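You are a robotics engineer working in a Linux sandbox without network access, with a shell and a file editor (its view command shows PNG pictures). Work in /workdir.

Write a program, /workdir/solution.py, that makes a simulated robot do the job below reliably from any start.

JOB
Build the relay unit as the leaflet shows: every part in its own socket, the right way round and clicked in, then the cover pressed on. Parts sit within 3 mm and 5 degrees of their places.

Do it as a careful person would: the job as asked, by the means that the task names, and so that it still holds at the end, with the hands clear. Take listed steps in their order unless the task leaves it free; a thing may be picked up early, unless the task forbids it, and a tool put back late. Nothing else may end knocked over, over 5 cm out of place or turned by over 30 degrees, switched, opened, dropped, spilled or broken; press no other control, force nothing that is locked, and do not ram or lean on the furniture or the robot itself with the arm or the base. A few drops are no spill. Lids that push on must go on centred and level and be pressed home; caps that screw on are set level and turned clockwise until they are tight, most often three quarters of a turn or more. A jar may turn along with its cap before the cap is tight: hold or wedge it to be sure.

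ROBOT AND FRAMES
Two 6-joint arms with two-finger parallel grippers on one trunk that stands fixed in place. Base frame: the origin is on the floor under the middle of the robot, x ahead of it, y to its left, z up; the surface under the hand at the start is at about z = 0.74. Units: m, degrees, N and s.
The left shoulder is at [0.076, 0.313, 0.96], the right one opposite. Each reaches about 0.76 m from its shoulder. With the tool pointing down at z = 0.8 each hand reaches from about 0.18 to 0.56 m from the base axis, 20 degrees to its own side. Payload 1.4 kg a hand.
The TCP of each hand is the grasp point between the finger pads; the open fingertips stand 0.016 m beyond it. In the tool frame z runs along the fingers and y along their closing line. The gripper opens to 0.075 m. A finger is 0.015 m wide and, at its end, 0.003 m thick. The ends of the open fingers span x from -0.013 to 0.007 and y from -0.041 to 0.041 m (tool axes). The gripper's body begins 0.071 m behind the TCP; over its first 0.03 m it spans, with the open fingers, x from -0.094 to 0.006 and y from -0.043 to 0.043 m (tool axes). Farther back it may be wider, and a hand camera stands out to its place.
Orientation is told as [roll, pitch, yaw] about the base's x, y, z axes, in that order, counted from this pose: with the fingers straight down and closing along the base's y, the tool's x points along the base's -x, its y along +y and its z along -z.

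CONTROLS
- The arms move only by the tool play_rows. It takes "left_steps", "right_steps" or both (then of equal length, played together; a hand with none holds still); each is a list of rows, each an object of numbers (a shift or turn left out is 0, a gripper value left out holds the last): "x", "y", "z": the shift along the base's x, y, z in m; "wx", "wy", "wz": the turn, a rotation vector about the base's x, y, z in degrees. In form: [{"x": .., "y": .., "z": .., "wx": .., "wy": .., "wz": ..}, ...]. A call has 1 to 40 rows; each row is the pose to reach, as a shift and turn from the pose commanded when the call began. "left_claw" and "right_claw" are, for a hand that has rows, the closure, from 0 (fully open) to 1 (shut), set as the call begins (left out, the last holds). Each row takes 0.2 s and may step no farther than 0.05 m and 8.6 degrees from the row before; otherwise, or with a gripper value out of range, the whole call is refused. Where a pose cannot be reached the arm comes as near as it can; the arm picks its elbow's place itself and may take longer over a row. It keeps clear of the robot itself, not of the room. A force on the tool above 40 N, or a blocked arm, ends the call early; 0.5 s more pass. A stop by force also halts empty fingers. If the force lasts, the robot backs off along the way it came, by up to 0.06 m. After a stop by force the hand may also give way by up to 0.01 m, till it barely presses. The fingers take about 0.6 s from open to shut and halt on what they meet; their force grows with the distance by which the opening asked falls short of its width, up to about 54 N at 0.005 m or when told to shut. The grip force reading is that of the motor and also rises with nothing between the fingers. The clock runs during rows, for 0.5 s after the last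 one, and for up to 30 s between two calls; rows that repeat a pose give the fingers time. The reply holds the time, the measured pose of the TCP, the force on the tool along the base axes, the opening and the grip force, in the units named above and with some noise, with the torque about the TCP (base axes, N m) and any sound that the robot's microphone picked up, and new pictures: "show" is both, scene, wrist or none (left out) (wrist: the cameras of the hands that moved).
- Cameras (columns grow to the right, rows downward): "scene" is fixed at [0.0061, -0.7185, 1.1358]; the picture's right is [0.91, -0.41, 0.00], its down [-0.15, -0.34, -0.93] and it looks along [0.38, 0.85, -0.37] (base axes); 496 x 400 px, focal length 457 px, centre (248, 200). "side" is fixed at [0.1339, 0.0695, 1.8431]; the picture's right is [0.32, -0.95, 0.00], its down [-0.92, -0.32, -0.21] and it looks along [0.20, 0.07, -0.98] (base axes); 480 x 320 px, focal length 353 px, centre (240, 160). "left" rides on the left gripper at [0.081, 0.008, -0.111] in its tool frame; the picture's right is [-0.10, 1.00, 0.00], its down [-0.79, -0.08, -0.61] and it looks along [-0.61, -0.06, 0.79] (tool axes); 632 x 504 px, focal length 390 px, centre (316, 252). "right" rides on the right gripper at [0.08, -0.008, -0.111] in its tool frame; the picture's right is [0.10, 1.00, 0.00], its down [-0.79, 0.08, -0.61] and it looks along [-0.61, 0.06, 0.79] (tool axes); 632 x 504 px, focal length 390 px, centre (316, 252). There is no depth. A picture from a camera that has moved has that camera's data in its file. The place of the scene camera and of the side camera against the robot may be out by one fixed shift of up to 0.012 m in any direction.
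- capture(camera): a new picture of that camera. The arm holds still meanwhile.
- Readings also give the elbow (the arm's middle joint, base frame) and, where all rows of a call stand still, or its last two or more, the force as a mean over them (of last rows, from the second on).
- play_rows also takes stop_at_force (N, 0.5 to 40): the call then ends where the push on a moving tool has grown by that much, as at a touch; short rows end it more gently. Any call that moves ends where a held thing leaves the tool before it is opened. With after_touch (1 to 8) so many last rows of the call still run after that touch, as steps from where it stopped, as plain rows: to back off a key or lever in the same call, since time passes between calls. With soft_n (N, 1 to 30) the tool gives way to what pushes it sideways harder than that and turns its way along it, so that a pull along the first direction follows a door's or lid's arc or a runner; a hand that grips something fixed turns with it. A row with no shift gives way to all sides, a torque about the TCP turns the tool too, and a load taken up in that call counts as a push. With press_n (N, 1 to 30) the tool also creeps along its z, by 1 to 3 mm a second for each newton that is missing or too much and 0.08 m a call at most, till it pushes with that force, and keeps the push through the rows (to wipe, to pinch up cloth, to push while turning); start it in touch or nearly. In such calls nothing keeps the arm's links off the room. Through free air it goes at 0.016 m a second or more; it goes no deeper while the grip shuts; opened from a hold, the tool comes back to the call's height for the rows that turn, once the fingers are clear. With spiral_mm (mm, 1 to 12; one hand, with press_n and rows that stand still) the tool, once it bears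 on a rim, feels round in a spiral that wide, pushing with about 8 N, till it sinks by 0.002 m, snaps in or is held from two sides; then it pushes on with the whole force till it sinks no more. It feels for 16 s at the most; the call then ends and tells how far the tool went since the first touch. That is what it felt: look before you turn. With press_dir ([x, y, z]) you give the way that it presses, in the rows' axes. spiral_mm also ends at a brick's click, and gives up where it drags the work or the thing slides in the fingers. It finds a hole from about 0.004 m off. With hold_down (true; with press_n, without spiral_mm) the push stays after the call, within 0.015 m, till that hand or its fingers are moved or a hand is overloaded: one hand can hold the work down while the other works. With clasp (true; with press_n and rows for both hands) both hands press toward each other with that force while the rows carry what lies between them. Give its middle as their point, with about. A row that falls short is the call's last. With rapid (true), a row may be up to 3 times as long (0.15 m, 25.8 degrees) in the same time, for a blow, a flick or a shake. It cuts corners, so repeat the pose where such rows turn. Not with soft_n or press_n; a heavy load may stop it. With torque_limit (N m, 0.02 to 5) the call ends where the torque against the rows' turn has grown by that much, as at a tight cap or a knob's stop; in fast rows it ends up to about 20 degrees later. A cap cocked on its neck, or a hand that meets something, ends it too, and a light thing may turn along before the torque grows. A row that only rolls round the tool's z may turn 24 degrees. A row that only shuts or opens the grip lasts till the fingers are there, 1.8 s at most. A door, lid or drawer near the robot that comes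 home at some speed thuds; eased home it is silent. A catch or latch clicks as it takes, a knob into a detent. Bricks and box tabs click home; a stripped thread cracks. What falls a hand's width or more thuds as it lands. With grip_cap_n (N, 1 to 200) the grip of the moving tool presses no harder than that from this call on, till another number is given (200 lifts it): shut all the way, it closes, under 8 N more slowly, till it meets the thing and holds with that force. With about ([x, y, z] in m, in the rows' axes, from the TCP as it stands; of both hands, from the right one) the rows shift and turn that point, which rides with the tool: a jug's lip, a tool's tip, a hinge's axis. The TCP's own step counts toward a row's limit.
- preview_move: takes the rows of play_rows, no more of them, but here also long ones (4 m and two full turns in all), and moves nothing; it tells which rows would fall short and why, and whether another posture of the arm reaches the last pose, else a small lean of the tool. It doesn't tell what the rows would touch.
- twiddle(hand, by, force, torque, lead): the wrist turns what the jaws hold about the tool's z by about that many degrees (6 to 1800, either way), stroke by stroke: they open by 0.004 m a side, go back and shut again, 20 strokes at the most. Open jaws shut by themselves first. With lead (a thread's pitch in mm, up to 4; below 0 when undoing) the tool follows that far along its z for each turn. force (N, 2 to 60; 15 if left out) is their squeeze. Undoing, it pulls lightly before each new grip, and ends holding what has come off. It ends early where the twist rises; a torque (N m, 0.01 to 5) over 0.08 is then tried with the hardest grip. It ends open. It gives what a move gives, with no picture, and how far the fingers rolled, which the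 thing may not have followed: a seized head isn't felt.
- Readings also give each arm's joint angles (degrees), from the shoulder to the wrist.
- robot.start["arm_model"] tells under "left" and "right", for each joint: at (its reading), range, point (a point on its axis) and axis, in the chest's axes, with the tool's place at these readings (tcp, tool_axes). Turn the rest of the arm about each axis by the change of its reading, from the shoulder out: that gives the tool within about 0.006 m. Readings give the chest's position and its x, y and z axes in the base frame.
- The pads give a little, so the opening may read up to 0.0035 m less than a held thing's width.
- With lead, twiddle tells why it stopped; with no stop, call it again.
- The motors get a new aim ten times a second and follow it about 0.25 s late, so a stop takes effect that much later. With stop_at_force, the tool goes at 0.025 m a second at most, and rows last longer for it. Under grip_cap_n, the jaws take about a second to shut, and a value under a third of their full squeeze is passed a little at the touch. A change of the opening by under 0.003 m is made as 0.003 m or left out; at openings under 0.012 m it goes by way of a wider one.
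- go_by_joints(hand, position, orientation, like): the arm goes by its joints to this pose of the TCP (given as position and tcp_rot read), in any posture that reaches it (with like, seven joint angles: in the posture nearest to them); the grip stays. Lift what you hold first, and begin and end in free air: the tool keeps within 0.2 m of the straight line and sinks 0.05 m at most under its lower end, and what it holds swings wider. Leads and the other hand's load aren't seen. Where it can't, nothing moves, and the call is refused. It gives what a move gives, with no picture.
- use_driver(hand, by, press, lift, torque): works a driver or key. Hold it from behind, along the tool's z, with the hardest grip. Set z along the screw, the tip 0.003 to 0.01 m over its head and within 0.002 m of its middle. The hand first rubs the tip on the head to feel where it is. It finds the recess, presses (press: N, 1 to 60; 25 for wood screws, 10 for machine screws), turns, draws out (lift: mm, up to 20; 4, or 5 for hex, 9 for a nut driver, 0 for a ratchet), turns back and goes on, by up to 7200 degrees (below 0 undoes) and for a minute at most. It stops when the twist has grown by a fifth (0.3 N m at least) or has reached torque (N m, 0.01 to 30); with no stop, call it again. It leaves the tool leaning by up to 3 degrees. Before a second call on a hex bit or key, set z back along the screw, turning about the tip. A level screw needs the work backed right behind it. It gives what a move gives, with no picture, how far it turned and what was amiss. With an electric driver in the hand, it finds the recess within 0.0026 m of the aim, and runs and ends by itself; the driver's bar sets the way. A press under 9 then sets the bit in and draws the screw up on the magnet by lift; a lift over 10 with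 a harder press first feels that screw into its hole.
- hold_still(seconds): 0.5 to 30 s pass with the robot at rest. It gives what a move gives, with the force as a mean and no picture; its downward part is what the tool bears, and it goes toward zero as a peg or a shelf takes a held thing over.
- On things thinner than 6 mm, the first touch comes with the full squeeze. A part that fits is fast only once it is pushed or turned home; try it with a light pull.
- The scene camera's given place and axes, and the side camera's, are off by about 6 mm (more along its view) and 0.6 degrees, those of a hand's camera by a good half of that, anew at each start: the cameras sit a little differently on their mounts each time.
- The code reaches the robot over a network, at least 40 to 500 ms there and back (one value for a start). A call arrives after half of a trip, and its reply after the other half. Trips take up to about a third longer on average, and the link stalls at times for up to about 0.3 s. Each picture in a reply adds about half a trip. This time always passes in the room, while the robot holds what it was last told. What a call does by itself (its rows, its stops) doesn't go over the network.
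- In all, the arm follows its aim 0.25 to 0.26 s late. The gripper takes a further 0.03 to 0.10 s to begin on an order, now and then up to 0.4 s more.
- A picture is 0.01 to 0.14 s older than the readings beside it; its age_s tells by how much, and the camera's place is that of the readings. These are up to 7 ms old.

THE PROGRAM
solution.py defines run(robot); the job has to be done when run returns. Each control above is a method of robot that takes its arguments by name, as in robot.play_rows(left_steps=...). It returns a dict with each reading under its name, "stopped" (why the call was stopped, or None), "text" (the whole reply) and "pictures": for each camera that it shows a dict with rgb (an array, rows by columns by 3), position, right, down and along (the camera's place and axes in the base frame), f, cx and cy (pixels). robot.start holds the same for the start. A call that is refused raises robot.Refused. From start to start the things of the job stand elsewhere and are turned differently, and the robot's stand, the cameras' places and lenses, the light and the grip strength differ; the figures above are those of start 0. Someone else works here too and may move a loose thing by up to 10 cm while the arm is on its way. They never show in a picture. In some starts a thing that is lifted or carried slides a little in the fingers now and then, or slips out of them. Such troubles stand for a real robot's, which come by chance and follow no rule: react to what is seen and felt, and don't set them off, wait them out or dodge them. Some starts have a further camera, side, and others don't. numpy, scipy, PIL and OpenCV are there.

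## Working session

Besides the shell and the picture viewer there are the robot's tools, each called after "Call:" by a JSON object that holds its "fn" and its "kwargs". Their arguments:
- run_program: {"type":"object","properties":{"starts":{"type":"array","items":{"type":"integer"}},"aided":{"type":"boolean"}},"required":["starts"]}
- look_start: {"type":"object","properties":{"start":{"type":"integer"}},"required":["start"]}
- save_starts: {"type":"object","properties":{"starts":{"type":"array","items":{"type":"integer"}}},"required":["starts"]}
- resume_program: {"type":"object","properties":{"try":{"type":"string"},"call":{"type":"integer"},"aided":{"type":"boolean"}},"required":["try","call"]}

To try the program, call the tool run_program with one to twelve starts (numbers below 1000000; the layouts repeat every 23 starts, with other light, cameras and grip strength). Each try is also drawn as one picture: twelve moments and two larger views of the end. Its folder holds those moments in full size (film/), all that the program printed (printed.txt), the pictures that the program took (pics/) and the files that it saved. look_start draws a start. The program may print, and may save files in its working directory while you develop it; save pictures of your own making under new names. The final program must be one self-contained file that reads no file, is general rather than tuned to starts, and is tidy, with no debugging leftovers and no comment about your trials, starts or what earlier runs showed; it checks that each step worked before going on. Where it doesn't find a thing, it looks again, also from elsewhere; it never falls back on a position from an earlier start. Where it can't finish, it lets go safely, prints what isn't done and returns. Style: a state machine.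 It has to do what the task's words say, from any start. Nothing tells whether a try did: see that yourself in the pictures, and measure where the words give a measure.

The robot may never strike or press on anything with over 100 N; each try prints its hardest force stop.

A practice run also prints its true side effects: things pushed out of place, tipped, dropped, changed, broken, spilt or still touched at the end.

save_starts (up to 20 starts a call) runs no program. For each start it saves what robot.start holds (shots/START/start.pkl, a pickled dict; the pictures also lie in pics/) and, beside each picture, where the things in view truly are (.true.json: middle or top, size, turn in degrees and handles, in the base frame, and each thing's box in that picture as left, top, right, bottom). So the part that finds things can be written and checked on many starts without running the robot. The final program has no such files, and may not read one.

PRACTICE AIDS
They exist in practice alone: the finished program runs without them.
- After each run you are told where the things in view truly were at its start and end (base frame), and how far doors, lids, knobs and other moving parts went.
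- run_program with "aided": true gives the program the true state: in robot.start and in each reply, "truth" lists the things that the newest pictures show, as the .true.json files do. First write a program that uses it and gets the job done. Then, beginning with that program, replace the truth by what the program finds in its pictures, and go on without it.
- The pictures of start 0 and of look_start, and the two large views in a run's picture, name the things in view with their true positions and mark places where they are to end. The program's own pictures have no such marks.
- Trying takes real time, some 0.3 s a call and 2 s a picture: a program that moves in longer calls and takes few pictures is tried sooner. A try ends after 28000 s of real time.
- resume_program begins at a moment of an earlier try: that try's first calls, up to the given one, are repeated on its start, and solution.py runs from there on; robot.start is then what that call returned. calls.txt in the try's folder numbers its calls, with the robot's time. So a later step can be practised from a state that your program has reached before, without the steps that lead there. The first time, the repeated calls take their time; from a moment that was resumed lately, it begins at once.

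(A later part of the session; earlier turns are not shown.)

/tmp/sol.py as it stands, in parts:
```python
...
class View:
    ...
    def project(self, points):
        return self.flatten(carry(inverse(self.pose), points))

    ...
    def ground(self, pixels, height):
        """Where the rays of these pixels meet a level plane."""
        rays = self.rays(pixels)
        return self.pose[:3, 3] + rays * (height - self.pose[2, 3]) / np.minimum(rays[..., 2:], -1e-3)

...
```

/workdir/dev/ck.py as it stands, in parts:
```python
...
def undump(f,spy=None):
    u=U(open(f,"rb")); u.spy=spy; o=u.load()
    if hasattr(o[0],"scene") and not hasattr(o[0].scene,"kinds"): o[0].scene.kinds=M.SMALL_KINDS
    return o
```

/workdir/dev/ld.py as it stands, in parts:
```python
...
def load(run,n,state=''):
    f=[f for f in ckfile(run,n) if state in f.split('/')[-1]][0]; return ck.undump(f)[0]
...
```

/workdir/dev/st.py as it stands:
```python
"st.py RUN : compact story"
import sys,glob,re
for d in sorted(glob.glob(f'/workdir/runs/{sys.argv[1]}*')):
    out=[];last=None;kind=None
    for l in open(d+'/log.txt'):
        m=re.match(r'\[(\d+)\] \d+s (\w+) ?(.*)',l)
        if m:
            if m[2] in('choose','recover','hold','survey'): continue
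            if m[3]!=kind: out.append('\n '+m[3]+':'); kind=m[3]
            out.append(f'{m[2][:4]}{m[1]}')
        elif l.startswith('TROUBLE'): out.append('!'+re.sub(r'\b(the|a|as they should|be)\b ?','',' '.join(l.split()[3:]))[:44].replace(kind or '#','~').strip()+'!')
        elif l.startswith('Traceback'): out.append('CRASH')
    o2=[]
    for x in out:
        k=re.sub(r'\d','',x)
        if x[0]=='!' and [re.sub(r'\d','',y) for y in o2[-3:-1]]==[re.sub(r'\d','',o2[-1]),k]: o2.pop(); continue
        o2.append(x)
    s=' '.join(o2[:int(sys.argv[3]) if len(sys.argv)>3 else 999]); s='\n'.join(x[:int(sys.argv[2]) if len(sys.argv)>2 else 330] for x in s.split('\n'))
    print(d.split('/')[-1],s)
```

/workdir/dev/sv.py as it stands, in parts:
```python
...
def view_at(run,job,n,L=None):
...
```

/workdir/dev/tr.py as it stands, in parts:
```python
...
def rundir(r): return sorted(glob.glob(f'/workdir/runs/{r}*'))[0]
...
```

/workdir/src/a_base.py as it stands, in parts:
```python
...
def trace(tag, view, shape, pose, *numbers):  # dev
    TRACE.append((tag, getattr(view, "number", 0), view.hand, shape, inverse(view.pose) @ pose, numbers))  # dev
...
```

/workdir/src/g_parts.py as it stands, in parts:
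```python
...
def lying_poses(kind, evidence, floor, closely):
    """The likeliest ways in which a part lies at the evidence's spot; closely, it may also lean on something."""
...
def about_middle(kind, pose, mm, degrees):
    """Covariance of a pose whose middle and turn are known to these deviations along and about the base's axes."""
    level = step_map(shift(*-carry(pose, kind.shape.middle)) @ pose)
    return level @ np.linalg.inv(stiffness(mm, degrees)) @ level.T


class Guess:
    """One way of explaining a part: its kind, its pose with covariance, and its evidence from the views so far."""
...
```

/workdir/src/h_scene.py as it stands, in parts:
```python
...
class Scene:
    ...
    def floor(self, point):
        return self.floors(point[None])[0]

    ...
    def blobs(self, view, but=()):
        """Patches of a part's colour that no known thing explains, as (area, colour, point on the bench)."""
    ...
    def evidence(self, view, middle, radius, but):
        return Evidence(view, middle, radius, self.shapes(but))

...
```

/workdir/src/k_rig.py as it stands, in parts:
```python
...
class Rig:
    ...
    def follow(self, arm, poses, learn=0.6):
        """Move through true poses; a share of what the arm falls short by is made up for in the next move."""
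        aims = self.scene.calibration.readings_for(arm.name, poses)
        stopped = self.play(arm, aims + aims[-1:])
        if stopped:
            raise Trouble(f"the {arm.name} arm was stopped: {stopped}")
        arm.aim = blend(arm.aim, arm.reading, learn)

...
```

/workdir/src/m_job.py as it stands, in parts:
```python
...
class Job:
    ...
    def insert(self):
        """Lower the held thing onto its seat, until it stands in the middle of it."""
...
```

```bash
cd /workdir; sed -n 112,142p src/m_job.py; cat src/k_rig.py; cat dev/ld.py dev/sv.py dev/res.sh
```

```text
        self.scene.find_cover(views)
        for radius, view in itertools.product((250, 450), sorted(views, key=lambda view: view.pose[2, 3])):
            self.scene.find_parts(view, view.pose[:3, 3], radius, False)
        self.base = self.scene.fixtures["nest"]
        return self.choose

    def choose(self):
        if not self.steps or self.patience < 0:
            return self.finish
        things = self.candidates()
        if not things:
            return self.search

        def effort(thing):
            return min(self.plan_for(thing).cost, 30) + 30 * (thing.kind.small and thing.mistakable)

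        self.thing = min(things, key=effort) if len(things) > 1 else things[0]
        return self.inspect

    def inspect(self):
        """Look at the chosen thing from near by, until it is clear how it lies."""
        thing, scene = self.thing, self.scene
        view = self.rig.view_of(thing.middle, 170 if thing.kind.small else 280)
        for other in scene.things:
            if other is thing or (other.kind.colour == thing.kind.colour and np.linalg.norm(other.middle - thing.middle) < 20):
                scene.forget(other)
        if not thing.kind.small:
            self.rig.fit_thing(thing, view, 4, 3)
            scene.rest(thing, view)
            scene.things.append(thing)
            return self.pick
from j_plan import *

# ----------------------------------------------------------------------------- the robot's controls

STRAY_THINGS = box(3000, 3000, TABLE - 200, TABLE + 32)


class Trouble(Exception):
    """A move or a check did not go as it should."""


def camera_pose(picture):
    along = unit(picture["along"])
    right = unit(np.cross(picture["down"], along))
    return frame(np.c_[right, np.cross(along, right), along], 1000 * np.array(picture["position"]))


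def between(start, goal, mm, degrees=4.0, least=1):
    """Poses along the straight line to a goal, so far apart at most."""
    count = math.ceil(max(*np.divide(apart(start, goal), (mm, degrees)), least, 1))
    return [blend(start, goal, (i + 1) / count) for i in range(count)]


def paced(hand, aims):
    """The rows' poses from the first aim on; a stretched arm swings unless its elbow moves slowly and may settle."""
    elbows = joints_for(hand, np.array(aims))[:, 2]
    counts = np.abs(np.diff(elbows)) / np.interp(np.minimum(elbows[1:], elbows[:-1]), (28, 40, 55), (0.6, 1.2, 9))
    poses = sum((between(a, b, 48, 8.3, count) for a, b, count in zip(aims, aims[1:], counts)), [])
    return poses + aims[-1:] * (5 if elbows[-1] < 45 and len(poses) > 1 else 0)


class Rig:
    """Moves the arms to true poses and takes pictures."""

    def __init__(self, robot, scene):
        self.robot, self.scene = robot, scene
        self.arms = {name: Arm(name, scene.calibration) for name in SIDE}
        self.clicks = 0
        self.note(robot.start)
        for arm in self.arms.values():
            arm.aim = arm.reading
            self.find_mount(arm, robot.start["pictures"][arm.name])

    def other(self, arm):
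        return self.arms[OTHER[arm.name]]

    def note(self, reply):
        for name, arm in self.arms.items():
            roll, pitch, yaw = reply[name + "_tcp_rot"]
            turned = spin(2, yaw) @ spin(1, pitch) @ spin(0, roll) @ spin(1, 180)
            arm.reading = shift(*1000 * np.array(reply[name + "_position"])) @ turned
            arm.opening = 1000 * reply[name + "_opening"]
            arm.force = np.array(reply[name + "_contact_force"])
            if arm.held:
                arm.held.pose = arm.tool @ inverse(arm.grasp.pose)

    @staticmethod
    def find_mount(arm, picture):
        """Find where the camera truly sits, from its view of the open fingers."""
        nominal = inverse(camera_pose(picture)) @ arm.reading
        view = View(picture, np.eye(4))
        view.blockers = [(PALM, nominal)]
        fits = [fit_pose(fingers_shape(OPEN), nominal @ shift(x, y), [view], (14, 7, 3, 2), nominal, stiffness(3, 0.3), blind=0)
                for x, y in itertools.product((-3, 0, 3), repeat=2)]
        arm.mount = max(fits, key=lambda fit: fit.quality).pose

    def look(self, arm):
        picture = self.robot.capture(camera=arm.name)["pictures"][arm.name]
        view = View(picture, None)
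        view.hand, view.mount, view.joints = arm.name, arm.mount, joints_for(arm.name, arm.reading)
        view.blockers = [(fingers_shape(round(2 * arm.opening) / 2), arm.mount), (PALM, arm.mount)]
        self.scene.place_views([view])
        view.number = self.robot.n  # dev
        if balance(view):
            arm.gain = view.gain
        view.gain = arm.gain
        return view

    def play(self, arm, aims, **options):
        """Play rows through poses, given as readings; return why they ended early, if they did."""
        poses = paced(arm.name, [arm.aim, *aims])
        for some in (poses[first:first + 40] for first in range(0, len(poses), 40)):
            steps = [np.r_[(aim - arm.aim)[:3, 3] / 1000, np.degrees(turn_of(aim[:3, :3] @ arm.aim[:3, :3].T))] for aim in some]
            rows = [dict(zip(("x", "y", "z", "wx", "wy", "wz"), step.tolist())) for step in steps]
            try:
                reply = self.robot.play_rows(**{arm.name + "_steps": rows}, **options)
            except self.robot.Refused as refusal:
                raise Trouble(f"a move was refused: {refusal}") from refusal
            self.note(reply)
            self.clicks += any(sound in reply["text"] for sound in ("snap", "click"))
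            stopped = reply["stopped"] or ("out of reach" if "out of reach" in reply["text"] else None)
            arm.aim = arm.reading if stopped else some[-1]
            if stopped:
                return stopped
        return None

    def follow(self, arm, poses, learn=0.6):
        """Move through true poses; a share of what the arm falls short by is made up for in the next move."""
        aims = self.scene.calibration.readings_for(arm.name, poses)
        stopped = self.play(arm, aims + aims[-1:])
        if stopped:
            raise Trouble(f"the {arm.name} arm was stopped: {stopped}")
        arm.aim = blend(arm.aim, arm.reading, learn)

    def line(self, arm, goal, mm=12.0, learn=0.6):
        """Move straight to a pose, by so many mm a row."""
        self.follow(arm, between(arm.tool, goal, mm), learn)

    def approach(self, arm, goal, back):
        """Come to a pose slowly from behind it, so that the joints' friction leaves the same error each time."""
        behind = moved(goal, 14 * back)
        self.follow(arm, between(arm.tool, behind, 12) + between(behind, goal, 3), 0.8)

    @staticmethod
    def bent(arm, reading, point, newtons):
        """The joint angles to aim at so that a point in the tool's frame pushes down: the joints are springs."""
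        joints = joints_for(arm.name, reading)
        levers = (step_map(shift(*point)) @ jacobian(links(arm.name, joints)))[:3] / 1000
        bend = np.degrees(np.degrees(-newtons * reading[2, :3] @ levers) / JOINT_STIFFNESS)
        return joints + bend * min(1, 165 / (apart(reading, links(arm.name, joints + bend)[-1])[0] + 1e-9))

    def lean(self, arm, point, newtons):
        """Push down at a point where the hand bears on something; a push that is cut short goes on as it is felt."""
        point = carry(inverse(arm.tool), point)
        start, goal = joints_for(arm.name, arm.aim), self.bent(arm, arm.reading, point, newtons)
        distance, degrees = apart(arm.aim, links(arm.name, goal)[-1])
        count = math.ceil(max(distance / 14, degrees / 2.5, 2))
        shares = np.minimum(1, np.arange(1, count + 3) / count)[:, None]
        if self.play(arm, list(links(arm.name, start + shares * (goal - start))[-1])) == "out of reach":
            arm.aim = links(arm.name, self.bent(arm, arm.reading, point, arm.force[2]))[-1]

    def rake(self, arm, start, pull, newtons):
        """Draw the fingertips from a pose along the bench while they push down, and make up for what they lag behind."""
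        first, done, more = arm.tool, np.zeros(3), pull
        for _ in range(2):
            poses = [moved(start, done)] * 2 + between(moved(start, done), moved(start, done + more), 7)
            readings = self.scene.calibration.readings_for(arm.name, poses + poses[-1:])
            self.play(arm, [links(arm.name, self.bent(arm, reading, TIP, newtons))[-1] for reading in readings])
            lag = (pull + carry(first, TIP) - carry(arm.tool, TIP)) @ unit(pull)
            done, more = done + more, unit(pull) * np.clip(lag, 1, 25)
        self.lean(arm, carry(arm.tool, TIP), 0)

    def set_opening(self, arm, opening):
        arm.shut = opening == 0
        self.play(arm, [arm.aim], **{arm.name + "_claw": float(1 - opening / OPEN)})

    def route(self, arm, goal):
        """Poses along a free way to a goal, or None; an empty hand that might be in the way goes home first."""
        other, start, leaflet = self.other(arm), arm.tool, self.scene.fixtures.get("leaflet")
        if not other.held and apart(other.tool, other.home)[0] > 30 and not np.allclose(goal, arm.home):
            self.travel(other, other.home)
        groups = [TRUNK, BENCH, self.scene.solids([arm.held, leaflet]), leaflet.solids() if leaflet else [], [STRAY_THINGS]]
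        raised = [shift(z=height) @ pose for height in (40, 90) for pose in (start, goal)]
        middle = shift(270, SIDE[arm.name] * 180, TABLE + 200) @ spin(2, SIDE[arm.name] * -30) @ spin(1, 180)
        drawn_in = moved(start, 50 * UP + 110 * unit((shoulder(arm.name) - start[:3, 3]) * (1, 1, 0)))
        detours = [[], raised[:2], raised[2:], [middle], [drawn_in], [arm.home], [raised[0], arm.home, raised[1]]]
        detours += [[pose, arm.home] for pose in arm.roomy_poses(start, sum(groups, []))]
        rooms = [arm.room(np.array([start, goal, *stops]), arm.opening, sum(groups[:-1], []), 3.0) for stops in detours]
        detours = [stops for stops, room in zip(detours, rooms) if room.min() == room[:2].min()]
        for (wanted, count), stops in itertools.product(((22, 5), (10, 5), (3, 4)), detours):
            poses = [start, *stops, goal]
            ways = (arm.way(a, b, groups[:count], other, wanted) for a, b in zip(poses, poses[1:]))
            legs = list(itertools.takewhile(bool, ways))
            if len(legs) > len(stops):
                return sum(legs, [])
        return None

    def travel(self, arm, goal):
        poses = self.route(arm, goal)
        if poses is None:
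            raise Trouble(f"the {arm.name} arm found no free way")
        self.follow(arm, poses)

    def view_of(self, point, distance, earlier=()):
        """Look at a point with the free hand that sees it best."""
        options = []
        for arm in (arm for arm in self.arms.values() if not arm.held):
            other = self.other(arm)
            solids = FURNITURE + self.scene.solids() + [solid.at(other.tool) for solid in BODY if other.held]
            poses, costs = arm.viewpoints(point, distance, solids, earlier)
            if other.held and len(poses):
                costs += tight(arm.room_to(other, poses), 55, 0.5)
            options += [(costs[i], arm, poses[i]) for i in np.argsort(costs)[:3] if np.isfinite(costs[i])]
        for _, arm, pose in sorted(options, key=lambda option: option[0]):
            poses = self.route(arm, pose)
            if poses:
                self.follow(arm, poses)
                return self.look(arm)
        raise Trouble("no hand can see the spot")
"load a checkpoint offline"
import sys,glob,time; sys.path.insert(0,'/workdir/dev'); import ck
from m_job import *
np.set_printoptions(precision=1,suppress=True,linewidth=170)
def ckfile(run,n):
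    d=sorted(glob.glob(f'/workdir/runs/{run}*'))[0]; return glob.glob(f'{d}/ck/{n}_*.pkl')
def load(run,n,state=''):
    f=[f for f in ckfile(run,n) if state in f.split('/')[-1]][0]; return ck.undump(f)[0]
def why(job,arm,goal):
    rig=job.rig; other=rig.other(arm); solids=rig.solids(arm)+[STRAY_THINGS]; start=arm.tool
    print('start',start[:3,3],arm.joints(start),'goal',goal[:3,3],arm.joints(goal),'other',other.tool[:3,3])
    for c in arm.courses(start,goal)[:5]:
        p=c(np.linspace(0,1,13)); j=arm.joints(p)
        print(' room',arm.room(p,arm.opening,solids,30),'load',arm.load_room(p,solids,30).min(),'oth',arm.room_to(other,p).min(),'lim',((j>LOW_LIMIT-2)&(j<HIGH_LIMIT+2)).all(0)*1)
"survey views of a run, offline"
import sys; sys.path.insert(0,'/workdir/dev')
from ld import *
import tr,json
from PIL import Image
def view_at(run,job,n,L=None):
    L=L or ck.undump(tr.rundir(run)+'/trace.pkl')[1]
    rgb,j=tr.picture(run,n,None); cap=[l for l in L if l['n']==n][0]; arm=copy.copy(job.arms[cap['kw']['camera']])
    r=[l for l in L if l['n']<n and l['call']!='capture'][-1]; name=arm.name
    roll,pitch,yaw=r[name+'_tcp_rot']; reading=shift(*1000*np.array(r[name+'_position']))@spin(2,yaw)@spin(1,pitch)@spin(0,roll)@spin(1,180)
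    v=View(dict(rgb=rgb,f=j['f'],cx=j['cx'],cy=j['cy']),None); v.hand,v.mount,v.joints,v.number=name,arm.mount,joints_for(name,reading),n
    v.blockers=[(fingers_shape(round(2000*r[name+'_opening'])/2),arm.mount),(PALM,arm.mount)]; job.scene.place_views([v])
    if not balance(v): v.gain=arm.gain
    return v
def survey(run):
    n=min(int(f.split('/')[-1].split('_')[0]) for f in glob.glob(tr.rundir(run)+'/ck/*_choose.pkl')); job=load(run,n,'choose')
    L=ck.undump(tr.rundir(run)+'/trace.pkl')[1]
    return job,[view_at(run,job,l['n'],L) for l in L if l['call']=='capture' and l['n']<=n],L
def show(ims,f='a'): Image.fromarray(np.hstack([np.clip(i,0,255).astype(np.uint8) for i in ims])).save(f'/workdir/view/{f}.png')
#!/bin/bash
# res.sh RUN_startS call state [until-expr]
cat > /workdir/solution.py <<P
import sys; sys.path.insert(0,'/workdir/dev')
import devrun
def run(robot): devrun.run(robot,resume='/workdir/runs/$1/ck/$2_$3.pkl',limit=2400,until=lambda job,name: ${4:-False})
P
ls /workdir/runs/$1/ck/$2_$3.pkl
```

```bash
cd /workdir; cat src/l_hand.py; ls runs/044_start209/ck | tail -30; python dev/st.py 044_start209 160 | tail -30
```

```text
from k_rig import *

# ----------------------------------------------------------------------------- working by sight


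def squared(kind, grip, pose):
    """The tool's pose in a thing's frame, turned and shifted so that the pads lie on the faces of a grip."""
    axis, solid = kind.grips[grip]
    touch = carry(pose, (0, 0, 10))
    closing = np.eye(3)[axis] * np.sign(pose[axis, 1])
    centred = np.where(np.arange(3) == axis, (solid.low + solid.high) / 2, touch)
    fingers = unit(pose[:3, 2] - closing * (pose[:3, 2] @ closing))
    return frame(np.c_[np.cross(closing, fingers), closing, fingers], centred - 10 * fingers)


def single_grasp(kind, grip, pose):
    return Grasps(kind, pose[None], np.array([grip]))[0]


def grip_trust(grasp, mm, degrees):
    """Information matrix of a held thing's pose: it can only slide and turn between the pads.

    A thin thing is seen edge on, which does not show its turn; that is left as it was.
    """
    to_touch = step_map(grasp.pose @ shift(z=10))
    return to_touch.T @ stiffness((mm, 0.15, mm), (0.4, degrees if grasp.width > 8 else 0.05, 0.4)) @ to_touch


def ray_doubt(pose, point, eye, across, along, degrees):
    """Covariance of a pose of which a point is known better across a camera's ray than along it."""
    ray, back = unit(carry(pose, point) - eye) @ pose[:3, :3], step_map(shift(*-point))
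    doubt = np.linalg.inv(stiffness(across, degrees))
    doubt[:3, :3] += along ** 2 * np.outer(ray, ray)
    return back @ doubt @ back.T


def best_fit(fits, enough):
    """The first fit that is good enough, else the best."""
    best = None
    for fit in fits:
        if best is None or fit.quality > best.quality + 0.03:
            best = fit
        if best.quality > enough:
            break
    return best


class Hands(Rig):
    """Takes, follows and releases things with the help of the hands' cameras."""

    def close_in(self, arm, goal, locate, back, height, tolerance):
        """Bring the tool to a height behind a pose, which locate finds anew each time; return that pose."""
        for attempt in range(6):
            self.approach(arm, moved(goal, height * back), back)
            goal = locate()
            miss = carry(goal, TIP) + height * back - carry(arm.tool, TIP)
            say("close in", height, miss, np.linalg.norm(np.cross(miss, back)), apart(goal, arm.tool)[1])  # dev
            worst = max(np.linalg.norm(np.cross(miss, back)), abs(miss @ back) / 3, apart(goal, arm.tool)[1] / 2)
            if worst < tolerance * (1 + 0.2 * attempt):
                break
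        return goal

    def take(self, arm, thing, grasp, spare):
        """Shut the fingers on a thing that lies between them; they may stay spare mm wider than its grip."""
        pose = inverse(thing.pose) @ arm.tool
        arm.grasp = single_grasp(grasp.kind, grasp.grip, squared(grasp.kind, grasp.grip, pose))
        self.set_opening(arm, 0)
        say("gripped", arm.opening, "of", grasp.width, "off", step_to(grasp.pose, pose) / STEP_UNITS)  # dev
        if arm.emptied or arm.opening > grasp.width + spare:
            raise Trouble(f"the fingers did not close on the {thing.kind.name} as they should")
        arm.held, thing.in_hand = thing, True

    def let_go(self, arm, by):
        self.set_opening(arm, arm.grasp.opened(by))
        arm.held.in_hand, arm.held = self.other(arm).held is arm.held, None

    @staticmethod
    def held_at(arm, view, pose):
        arm.grasp, arm.held.pose = single_grasp(arm.held.kind, arm.grasp.grip, inverse(pose) @ view.tool), pose

    def fit_held(self, arm, view, mm, degrees):
        """Find the held thing between the fingers and tell how well; unless it has slid, its distance counts only in part.

        If other things hide most of it, it is taken to sit as it did.
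        """
        kind, grasp = arm.held.kind, arm.grasp
        if arm.emptied:
            raise Trouble(f"the {kind.name} has left the fingers")
        square = single_grasp(kind, grasp.grip, squared(kind, grasp.grip, grasp.pose))
        prior, trust = view.tool @ inverse(square.pose), grip_trust(square, mm, degrees)
        others = self.scene.shapes_near(arm.held)
        seen, whole = (Sketch(view, kind.shape, prior, 2, False, some).count for some in (others, []))
        if seen < 0.45 * whole:
            say("hidden", seen, whole)  # dev
            return 0.7
        slides = (0, -4, 4, -8, 8) if mm > 1 else (0, -4, 4)
        starts = [view.tool @ shift(x, 0, z + 10) @ spin(1, angle) @ shift(z=-10) @ inverse(grasp.pose)
                  for x, z, angle in sorted(itertools.product(slides, slides, (0, -12, 12)), key=np.linalg.norm)]

        def attempt(start, hold):
            fit = fit_pose(kind.shape, start, [view], (8, 4, 2), prior, hold, others if seen < 0.8 * whole else [])
            step = step_to(prior, fit.pose)
            fit.quality -= np.clip(0.05 * (math.sqrt(step @ trust @ step) - 1), 0, 0.13)
            return fit

        best = best_fit(map(attempt, starts[:1] + starts, [trust, grip_trust(square, mm, 0.3)] + [trust / 4] * len(starts)), 0.72)
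        trace("held", view, kind.shape, best.pose, best.quality)  # dev
        say("held", best.quality, step_to(grasp.pose, inverse(best.pose) @ view.tool) / STEP_UNITS)  # dev
        if best.quality < 0.35:
            raise Trouble(f"the {kind.name} in the hand could not be made out")
        middle = carry(best.pose, kind.shape.middle)
        ray, change = unit(middle - view.pose[:3, 3]), middle - carry(prior, kind.shape.middle)
        if kind.small and np.linalg.norm(np.cross(change, ray)) < max(0.8, mm):
            best.pose = moved(best.pose, -0.6 * (change @ ray) * ray)
        self.held_at(arm, view, best.pose)
        return best.quality

    def fit_thing(self, thing, view, mm, degrees, good=0.7):
        """Find a thing that stands still near its known pose."""
        shape, trust = thing.kind.shape, np.linalg.inv(about_middle(thing.kind, thing.pose, mm, degrees))
        others = self.scene.shapes_near(thing)

        def fits():
            for reaches in ((6, 3, 2), (18, 9, 4, 2)):
                yield fit_pose(shape, thing.pose, [view], reaches, thing.pose, trust, others, len(reaches) - 2)
            evidence = thing.kind.small and self.scene.evidence(view, thing.middle, thing.kind.radius, [thing])
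            if evidence and evidence.valid:
                start = evidence.slide(shape, thing.pose)[1]
                yield fit_pose(shape, start, [view], (6, 3, 2), start, trust, others, 1)

        best = best_fit(fits(), good)
        trace("thing", view, thing.kind.shape, best.pose, best.quality)  # dev
        say("thing", thing.kind.name, best.quality, step_to(thing.pose, best.pose) / STEP_UNITS)  # dev
        if best.quality < good - 0.15:
            raise Trouble(f"the {thing.kind.name} is not where it was")
        thing.pose = best.pose

    def side_view(self, arm, thing):
        """The other hand's picture of a thing at an arm's fingers, placed so that it shows the thing at its known pose."""
        view, known = self.look(self.other(arm)), thing.pose
        view.blockers += [(shape, inverse(view.pose) @ arm.tool) for shape in (fingers_shape(round(arm.opening)), PALM)]
        self.fit_thing(thing, view, 4.0, 2.0)
        view.pose, thing.pose = known @ inverse(thing.pose) @ view.pose, known
        return view

    def fit_meeting(self, giver, taker, offset):
        """Find an offered thing and each hand's fingers in the two hands' pictures.

        offset carries the taker's poses into the giver's frame; it is returned anew.
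        """
        own, theirs, thing = self.look(giver), self.look(taker), giver.held
        shapes = {arm: fingers_shape(round(2 * arm.opening) / 2) for arm in (giver, taker)} | {thing: thing.kind.shape}
        poses = {giver: own.tool, taker: offset @ theirs.tool, thing: own.tool @ inverse(giver.grasp.pose)}
        info = np.zeros((12, 12))
        info[:6, :6], info[6:, 6:] = grip_trust(giver.grasp, 2.0, 3.0), stiffness(3.0, 0.7)
        for view, target in ((theirs, giver), (own, taker), (own, thing), (theirs, thing)):
            theirs.pose, pose = poses[taker] @ inverse(taker.mount), poses[target]
            rows = np.c_[np.eye(6) * (target is thing), np.eye(6) * (target is taker)]
            rows[:, 6:] -= step_map(inverse(poses[taker]) @ pose) * (view is theirs)
            point, along, degrees = (thing.kind.shape.middle, 2.5, 1.0) if target is thing else (TIP, 6.0, 2.0)
            noise = ray_doubt(pose, point, view.pose[:3, 3], 0.25, along, degrees)
            trust = np.linalg.inv(rows @ np.linalg.inv(info) @ rows.T + noise / 4)
            others = [(shapes[key], poses[key]) for key in poses if key not in (target, self.arms[view.hand])]
            ray = unit(pose[:3, 3] - (own if view is theirs else theirs).pose[:3, 3])
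            offsets, reaches = [0 * ray, -2.5 * ray, 2.5 * ray], (12, 6, 3, 2)
            if target is thing:
                offsets, reaches = offsets + [mm * axis for axis in view.pose[:3, :2].T for mm in (-5, 5)], reaches[1:]
            fit = best_fit((fit_pose(shapes[target], moved(pose, by), [view], reaches, pose, trust, others) for by in offsets), 0.78)
            trace("meet", view, shapes[target], fit.pose, fit.quality)  # dev
            say("meet", view.hand[0], target is thing, fit.count, fit.quality, (carry(fit.pose, point) - carry(pose, point)) @ view.pose[:3, :3])  # dev
            if fit.quality > (0.45 if target is thing else 0.6):
                weight = np.linalg.inv(4 * np.linalg.inv(fit.info + stiffness(50, 30)) + noise)
                info += rows.T @ weight @ rows
                change = np.linalg.solve(info, rows.T @ weight @ step_to(pose, fit.pose))
                poses[thing], poses[taker] = nudge(poses[thing], change[:6]), nudge(poses[taker], change[6:])
            elif view is own and target is thing:
                self.fit_held(giver, own, 2.0, 6.0)
                poses[thing] = thing.pose
            elif target is thing and fit.count > 40 and fit.quality < 0.4:
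                raise Trouble(f"the {thing.kind.name} does not look to the other hand as it should")
        self.held_at(giver, own, poses[thing])
        return poses[taker] @ inverse(theirs.tool)
835_hold.pkl
836_insert.pkl
83_set_down.pkl
846_push.pkl
849_release.pkl
852_choose.pkl
852_inspect.pkl
854_drag.pkl
854_pick.pkl
864_choose.pkl
864_inspect.pkl
866_choose.pkl
866_inspect.pkl
870_pick.pkl
882_hold.pkl
883_hand_over.pkl
89_choose.pkl
89_inspect.pkl
907_hold.pkl
908_set_down.pkl
914_choose.pkl
914_inspect.pkl
916_pick.pkl
928_hold.pkl
929_insert.pkl
943_push.pkl
946_release.pkl
949_choose.pkl
949_search.pkl
94_pick.pkl
044_start209 
 board: insp32 pick34 inse45 push62 rele65 
 orange relay: insp69 pick74 set_83 insp89 pick94 hand105 inse127 push141 rele144 
 blue relay: insp147 pick149 set_162 insp168 pick170 hand182 inse198 push210 rele213 insp216 pick220 set_231 insp237 pick239 hand255 inse280 push288 rele291 
 orange relay: insp294 pick298 hand313 inse332 push346 rele349 
 red fuse: insp352 pick357 put_366 sear370 insp373 pick380 put_389 sear393 insp396 pick398 put_410 sear414 insp417 pick419 put_431 sear435 insp438 pick445 hand4
 yellow fuse: insp497 pick502 hand511 inse530 push538 rele541 
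 blue fuse: insp544 pick549 drag549 insp559 pick563 put_574 sear578 insp583 pick589 hand601 inse626 push634 rele637 
 green fuse: insp640 pick645 hand655 inse671 push683 rele686 
 terminal block: insp689 pick691 hand702 inse727 push737 rele740 insp743 pick746 hand755 inse774 push790 rele792 insp795 pick797 drag797 insp808 pick811 hand820
 heat sink: sear949 !no ~ is in sight! sear1030 insp1065 sear1067 insp1069 sear1071 insp1073 sear1075 insp1077 sear1079 insp1081 sear1083 insp1085 sear1087 insp
```

```bash
cd /workdir; cat > /tmp/a.py <<'E'
import sys; sys.path.insert(0,'/workdir/dev')
from sv import *
run='044_start209'
job=load(run,949,'search'); sc=job.scene
L=ck.undump(tr.rundir(run)+'/trace.pkl')[1]
print(sc.mat[:,0].min(0), sc.mat[:,0].max(0))
caps=[l['n'] for l in L if l['call']=='capture' and 949<l['n']<1075]
for n in caps:
    v=view_at(run,job,n,L)
    for a,c,p in sc.blobs(v):
        if c=='fin':
            pixel=v.project(p); fl=sc.floor(v.ground(pixel,sc.floor(p)+8)); ev=sc.evidence(v,v.ground(pixel,fl+8),SINK.radius,())
            g=None
            if ev.valid:
                gs=[Guess(SINK,pose,about_middle(SINK,pose,(8,8,3),(8,8,15))).follow(v,ev,0.1,False) for pose in lying_poses(SINK,ev,fl,False)]
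                g=max(gs,key=lambda g:g.score)
            print(n,round(a),p,ev.valid and (round(ev.shown,2),round(ev.odd,2)),g and (round(g.score),round(g.quality,2)))
E
python /tmp/a.py
```

```text
[ 201.5 -497.5] [858.5 768.5]
951 56 [376.9 168.5 750. ] (np.float64(0.72), np.float64(0.0)) (-1248, np.float64(0.25))
951 130 [465.5 300.6 750. ] (np.float64(0.74), np.float64(0.0)) (-1653, np.float64(0.23))
951 81 [417.4 179.6 750. ] (np.float64(1.0), np.float64(0.0)) (-1840, np.float64(0.41))
951 55 [415.8 117.4 750. ] (np.float64(1.0), np.float64(0.0)) (-1715, np.float64(0.35))
953 55 [399.6 232.6 750. ] (np.float64(0.7), np.float64(0.0)) (-1040, np.float64(0.29))
953 51 [450.3 202.4 750. ] (np.float64(0.8), np.float64(0.0)) (-1353, np.float64(0.32))
953 65 [381.8 166.2 750. ] (np.float64(1.0), np.float64(0.0)) (-1315, np.float64(0.26))
953 89 [397.1 150.8 750. ] (np.float64(1.0), np.float64(0.0)) (-1021, np.float64(0.51))
955 88 [432.1 326.9 750. ] (np.float64(0.84), np.float64(0.0)) (-1168, np.float64(0.32))
955 68 [357.3 271.7 750. ] (np.float64(1.0), np.float64(0.0)) (-1151, np.float64(0.28))
955 106 [402.3 272.9 750. ] (np.float64(1.0), np.float64(0.0)) (-1342, np.float64(0.29))
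955 647 [ 210.1 -106.2  750. ] (np.float64(1.0), np.float64(0.44)) (-452, np.float64(0.6))
955 612 [ 321.1 -102.5  750. ] (np.float64(1.0), np.float64(0.0)) (-1048, np.float64(0.61))
958 204 [384.1  31.4 750. ] (np.float64(1.0), np.float64(0.0)) (-1372, np.float64(0.3))
958 41 [414.9  90.1 750. ] (np.float64(1.0), np.float64(0.0)) (-1322, np.float64(0.45))
958 95 [376.2 313.  750. ] (np.float64(0.71), np.float64(0.0)) (-970, np.float64(0.33))
958 46 [414.1 171.9 750. ] (np.float64(1.0), np.float64(0.0)) (-1470, np.float64(0.41))
958 61 [414.8 197.4 750. ] (np.float64(1.0), np.float64(0.0)) (-1805, np.float64(0.43))
961 51 [415.1 241.8 750. ] (np.float64(0.67), np.float64(0.01)) (-1402, np.float64(0.28))
961 45 [454.9 229.3 750. ] (np.float64(1.0), np.float64(0.0)) (-832, np.float64(0.61))
961 51 [452.8 200.4 750. ] (np.float64(1.0), np.float64(0.0)) (-1586, np.float64(0.28))
961 63 [455.3 181.9 750. ] (np.float64(1.0), np.float64(0.0)) (-1341, np.float64(0.38))
961 60 [451.7 156.8 750. ] (np.float64(1.0), np.float64(0.0)) (-1567, np.float64(0.25))
961 39 [407. 147. 750.] (np.float64(0.67), np.float64(0.0)) (-1025, np.float64(0.32))
961 108 [405.1 112.2 750. ] (np.float64(0.69), np.float64(0.0)) (-1540, np.float64(0.35))
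964 256 [716.5 163.6 750. ] (np.float64(0.64), np.float64(0.73)) (-992, np.float64(0.22))
964 585 [449.   29.6 750. ] (np.float64(1.0), np.float64(0.0)) (-884, np.float64(0.46))
964 82 [515.8  58.5 750. ] (np.float64(0.98), np.float64(0.0)) (-1282, np.float64(0.19))
964 41 [297.9  11.2 750. ] (np.float64(0.48), np.float64(0.0)) (-201, np.float64(0.7))
967 916 [233.7 291.  750. ] (np.float64(0.9), np.float64(0.0)) (1248, np.float64(0.79))
967 627 [306.2 319.5 750. ] (np.float64(1.0), np.float64(0.0)) (-981, np.float64(0.56))
967 277 [312.4 357.9 750. ] (np.float64(1.0), np.float64(0.0)) (-1127, np.float64(0.6))
967 36 [296.9 486.4 750. ] (np.float64(0.55), np.float64(0.0)) (-1492, np.float64(0.4))
967 98 [349.  189.7 750. ] (np.float64(1.0), np.float64(0.0)) (-29, np.float64(0.7))
967 54 [371.9 358.1 750. ] (np.float64(1.0), np.float64(0.0)) (-697, np.float64(0.34))
967 48 [420.2 155.9 750. ] (np.float64(0.84), np.float64(0.0)) (-890, 0.0)
967 57 [420.6 118.6 750. ] (np.float64(0.98), np.float64(0.0)) (-986, np.float64(0.15))
970 49 [273.5   2.6 750. ] (np.float64(0.72), np.float64(0.0)) (-1024, np.float64(0.14))
970 1048 [228.4 289.4 750. ] (np.float64(1.0), np.float64(0.18)) (832, np.float64(0.71))
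973 1081 [674.7 149.8 750. ] (np.float64(0.88), np.float64(0.39)) (-50, np.float64(0.52))
973 370 [742.2 124.2 750. ] (np.float64(0.79), np.float64(0.72)) (21, np.float64(0.51))
973 377 [516.1 208.4 750. ] (np.float64(1.0), np.float64(0.0)) (-1804, np.float64(0.19))
973 1498 [661.1  42.7 750. ] (np.float64(1.0), np.float64(0.29)) (-165, np.float64(0.6))
975 243 [684.2  44.5 750. ] (np.float64(1.0), np.float64(0.5)) (-775, np.float64(0.26))
975 60 [714.4 -73.7 750. ] (np.float64(0.89), np.float64(0.39)) (-893, 0.0)
975 87 [ 815.7 -201.6  750. ] (np.float64(1.01), np.float64(0.57)) (-461, np.float64(0.53))
975 68 [ 733.7 -120.9  750. ] (np.float64(0.98), np.float64(0.45)) (286, np.float64(0.46))
975 85 [ 851.  -253.3  750. ] (np.float64(1.0), np.float64(0.61)) (-107, np.float64(0.63))
977 138 [353.5 478.  750. ] (np.float64(0.93), np.float64(0.0)) (-1493, np.float64(0.21))
977 38 [434.4 407.5 750. ] (np.float64(1.0), np.float64(0.0)) (-928, np.float64(0.48))
977 58 [487.2 269.9 750. ] (np.float64(1.0), np.float64(0.01)) (-1410, np.float64(0.32))
977 341 [434.2 463.2 750. ] (np.float64(0.93), np.float64(0.0)) (-776, np.float64(0.42))
980 60 [337.  -11.8 750. ] (np.float64(1.0), np.float64(0.16)) (-1413, np.float64(0.53))
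980 120 [370.6  27.9 750. ] (np.float64(1.0), np.float64(0.0)) (-1283, np.float64(0.35))
983 44 [405.9 371.4 750. ] (np.float64(0.64), np.float64(0.0)) (-656, np.float64(0.56))
986 390 [ 391.5 -145.4  750. ] (np.float64(1.0), np.float64(0.03)) (-1249, np.float64(0.31))
986 64 [ 376.1 -146.3  750. ] (np.float64(1.0), np.float64(0.05)) (-1420, np.float64(0.3))
986 173 [322.1 -24.8 750. ] (np.float64(1.0), np.float64(0.03)) (1556, np.float64(0.75))
986 318 [293.7 -33.2 750. ] (np.float64(1.0), np.float64(0.05)) (-504, np.float64(0.57))
986 77 [287.9  19.  750. ] (np.float64(0.85), np.float64(0.12)) (-893, 0.0)
989 216 [268.  354.3 750. ] (np.float64(0.97), np.float64(0.0)) (-1181, np.float64(0.35))
992 79 [ 277.3 -191.3  750. ] (np.float64(0.58), np.float64(0.18)) (-348, np.float64(0.52))
992 310 [ 258.3 -152.1  750. ] (np.float64(0.91), np.float64(0.21)) (-607, np.float64(0.6))
992 124 [252.9 -21.8 750. ] (np.float64(1.0), np.float64(0.14)) (-552, np.float64(0.65))
1001 153 [845.  473.2 750. ] (np.float64(0.74), np.float64(0.0)) (-1119, np.float64(0.45))
1001 62 [844.5 502.9 750. ] (np.float64(0.91), np.float64(0.0)) (-694, np.float64(0.43))
1004 300 [ 558.1 -489.5  750. ] (np.float64(1.0), np.float64(0.2)) (-1592, np.float64(0.31))
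1010 281 [ 383.2 -129.1  750. ] (np.float64(0.97), np.float64(0.0)) (-893, 0.0)
1013 239 [432.5 488.7 750. ] (np.float64(0.93), np.float64(0.0)) (-1318, np.float64(0.53))
1016 72 [ 250.6 -137.8  750. ] (np.float64(1.0), np.float64(0.1)) (411, np.float64(0.49))
1016 184 [ 255.3 -108.9  750. ] (np.float64(1.0), np.float64(0.04)) (-114, np.float64(0.56))
1016 449 [253.7 -53.2 750. ] (np.float64(0.91), np.float64(0.09)) (-314, np.float64(0.7))
1016 100 [ 270.2 -182.9  750. ] (np.float64(1.0), np.float64(0.0)) (-1713, np.float64(0.35))
1019 56 [851.1 683.3 750. ] (np.float64(1.0), np.float64(0.23)) (-1042, np.float64(0.57))
1022 535 [ 696.4 -489.7  750. ] (np.float64(0.94), np.float64(0.07)) (-293, np.float64(0.36))
1033 187 [460.1 300.4 750. ] (np.float64(0.75), np.float64(0.0)) (-1635, np.float64(0.14))
1033 68 [349.8 119.3 750. ] (np.float64(0.85), np.float64(0.0)) (-1373, np.float64(0.33))
1033 80 [417.8 179.5 750. ] (np.float64(1.0), np.float64(0.0)) (-1596, np.float64(0.41))
1033 57 [416.5 117.7 750. ] (np.float64(1.0), np.float64(0.0)) (-1794, np.float64(0.34))
1035 53 [399.7 232.9 750. ] (np.float64(0.71), np.float64(0.0)) (-973, np.float64(0.31))
1035 41 [449.9 203.4 750. ] (np.float64(0.79), np.float64(0.0)) (-1377, np.float64(0.31))
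1035 61 [382.2 166.3 750. ] (np.float64(1.0), np.float64(0.0)) (-1296, np.float64(0.34))
1035 72 [397.4 152.1 750. ] (np.float64(1.0), np.float64(0.0)) (-903, np.float64(0.56))
1038 57 [664.6 364.6 750. ] (np.float64(0.58), np.float64(0.0)) (-420, np.float64(0.47))
1038 41 [453.2 201.9 750. ] (np.float64(0.97), np.float64(0.0)) (-1047, np.float64(0.34))
1038 49 [531.6 442.1 750. ] (np.float64(1.0), np.float64(0.0)) (-689, np.float64(0.35))
1041 91 [360.7 319.7 750. ] (np.float64(1.0), np.float64(0.0)) (-1827, np.float64(0.22))
1041 63 [348.6 244.3 750. ] (np.float64(1.0), np.float64(0.0)) (-1333, np.float64(0.23))
1041 75 [349.2 130.9 750. ] (np.float64(1.0), np.float64(0.0)) (-1407, np.float64(0.32))
1041 258 [434.2 325.9 750. ] (np.float64(1.0), np.float64(0.0)) (-1285, np.float64(0.56))
1041 1157 [352.2 -54.4 750. ] (np.float64(0.98), np.float64(0.0)) (-1507, np.float64(0.41))
1041 133 [492.5 145.9 750. ] (np.float64(0.93), np.float64(0.0)) (-64, np.float64(0.66))
1044 578 [421.9  31.  750. ] (np.float64(1.0), np.float64(0.0)) (-1246, np.float64(0.35))
1044 62 [410.8  95.6 750. ] (np.float64(1.0), np.float64(0.0)) (-1480, np.float64(0.46))
1044 114 [410.4 142.4 750. ] (np.float64(1.0), np.float64(0.0)) (-1255, np.float64(0.53))
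1044 333 [410.1 213.9 750. ] (np.float64(1.0), np.float64(0.01)) (-967, np.float64(0.53))
1046 113 [494.4 165.5 750. ] (np.float64(1.0), np.float64(0.0)) (-593, np.float64(0.58))
1051 758 [234.9 287.5 750. ] (np.float64(0.86), np.float64(0.0)) (1254, np.float64(0.7))
1051 109 [275.2 324.  750. ] (np.float64(0.75), np.float64(0.0)) (-382, np.float64(0.61))
1054 44 [706.3  56.2 750. ] (np.float64(1.0), np.float64(0.69)) (-951, np.float64(0.21))
1054 168 [461.2  29.5 750. ] (np.float64(0.76), np.float64(0.0)) (-893, 0.0)
1057 121 [361.  320.2 750. ] (np.float64(0.97), np.float64(0.0)) (-1438, np.float64(0.34))
1057 325 [348.9 355.7 750. ] (np.float64(1.0), np.float64(0.0)) (-1710, np.float64(0.25))
1059 41 [433.2 501.  750. ] (np.float64(0.95), np.float64(0.0)) (-1232, np.float64(0.33))
1061 219 [213.2 -38.5 750. ] (np.float64(1.0), np.float64(0.35)) (-761, np.float64(0.53))
1061 468 [348.2  98.2 750. ] (np.float64(1.0), np.float64(0.0)) (-1122, np.float64(0.5))
1061 120 [ 278.7 -190.2  750. ] (np.float64(0.92), np.float64(0.0)) (-142, np.float64(0.68))
1063 1455 [717.6 332.6 750. ] (np.float64(0.85), np.float64(1.0)) (-82, np.float64(0.44))
1063 442 [666.  348.4 750. ] (np.float64(1.0), np.float64(0.5)) (-875, np.float64(0.33))
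1063 1080 [814.3 379.4 750. ] (np.float64(0.9), np.float64(0.78)) (-740, np.float64(0.33))
1065 1068 [232.4 286.6 750. ] (np.float64(1.0), np.float64(0.07)) (1558, np.float64(0.91))
1065 135 [268.5 337.6 750. ] (np.float64(1.0), np.float64(0.0)) (-473, np.float64(0.69))
1067 874 [230.8 290.1 750. ] (np.float64(1.0), np.float64(0.26)) (1143, np.float64(0.9))
1067 487 [322.7 317.6 750. ] (np.float64(1.0), np.float64(0.0)) (-1312, np.float64(0.46))
1069 163 [267.9 381.6 750. ] (np.float64(1.0), np.float64(0.0)) (-1040, np.float64(0.55))
1069 960 [231.3 287.1 750. ] (np.float64(1.0), np.float64(0.13)) (1221, np.float64(0.66))
1071 830 [230.8 289.6 750. ] (np.float64(1.0), np.float64(0.25)) (472, np.float64(0.67))
1071 310 [338.2 318.9 750. ] (np.float64(1.0), np.float64(0.0)) (-1422, np.float64(0.22))
1071 104 [340.  358.6 750. ] (np.float64(0.93), np.float64(0.0)) (-100, np.float64(0.66))
1073 398 [268.2 384.1 750. ] (np.float64(1.0), np.float64(0.0)) (-1002, np.float64(0.57))
1073 955 [231.6 286.6 750. ] (np.float64(1.0), np.float64(0.12)) (1243, np.float64(0.67))
```

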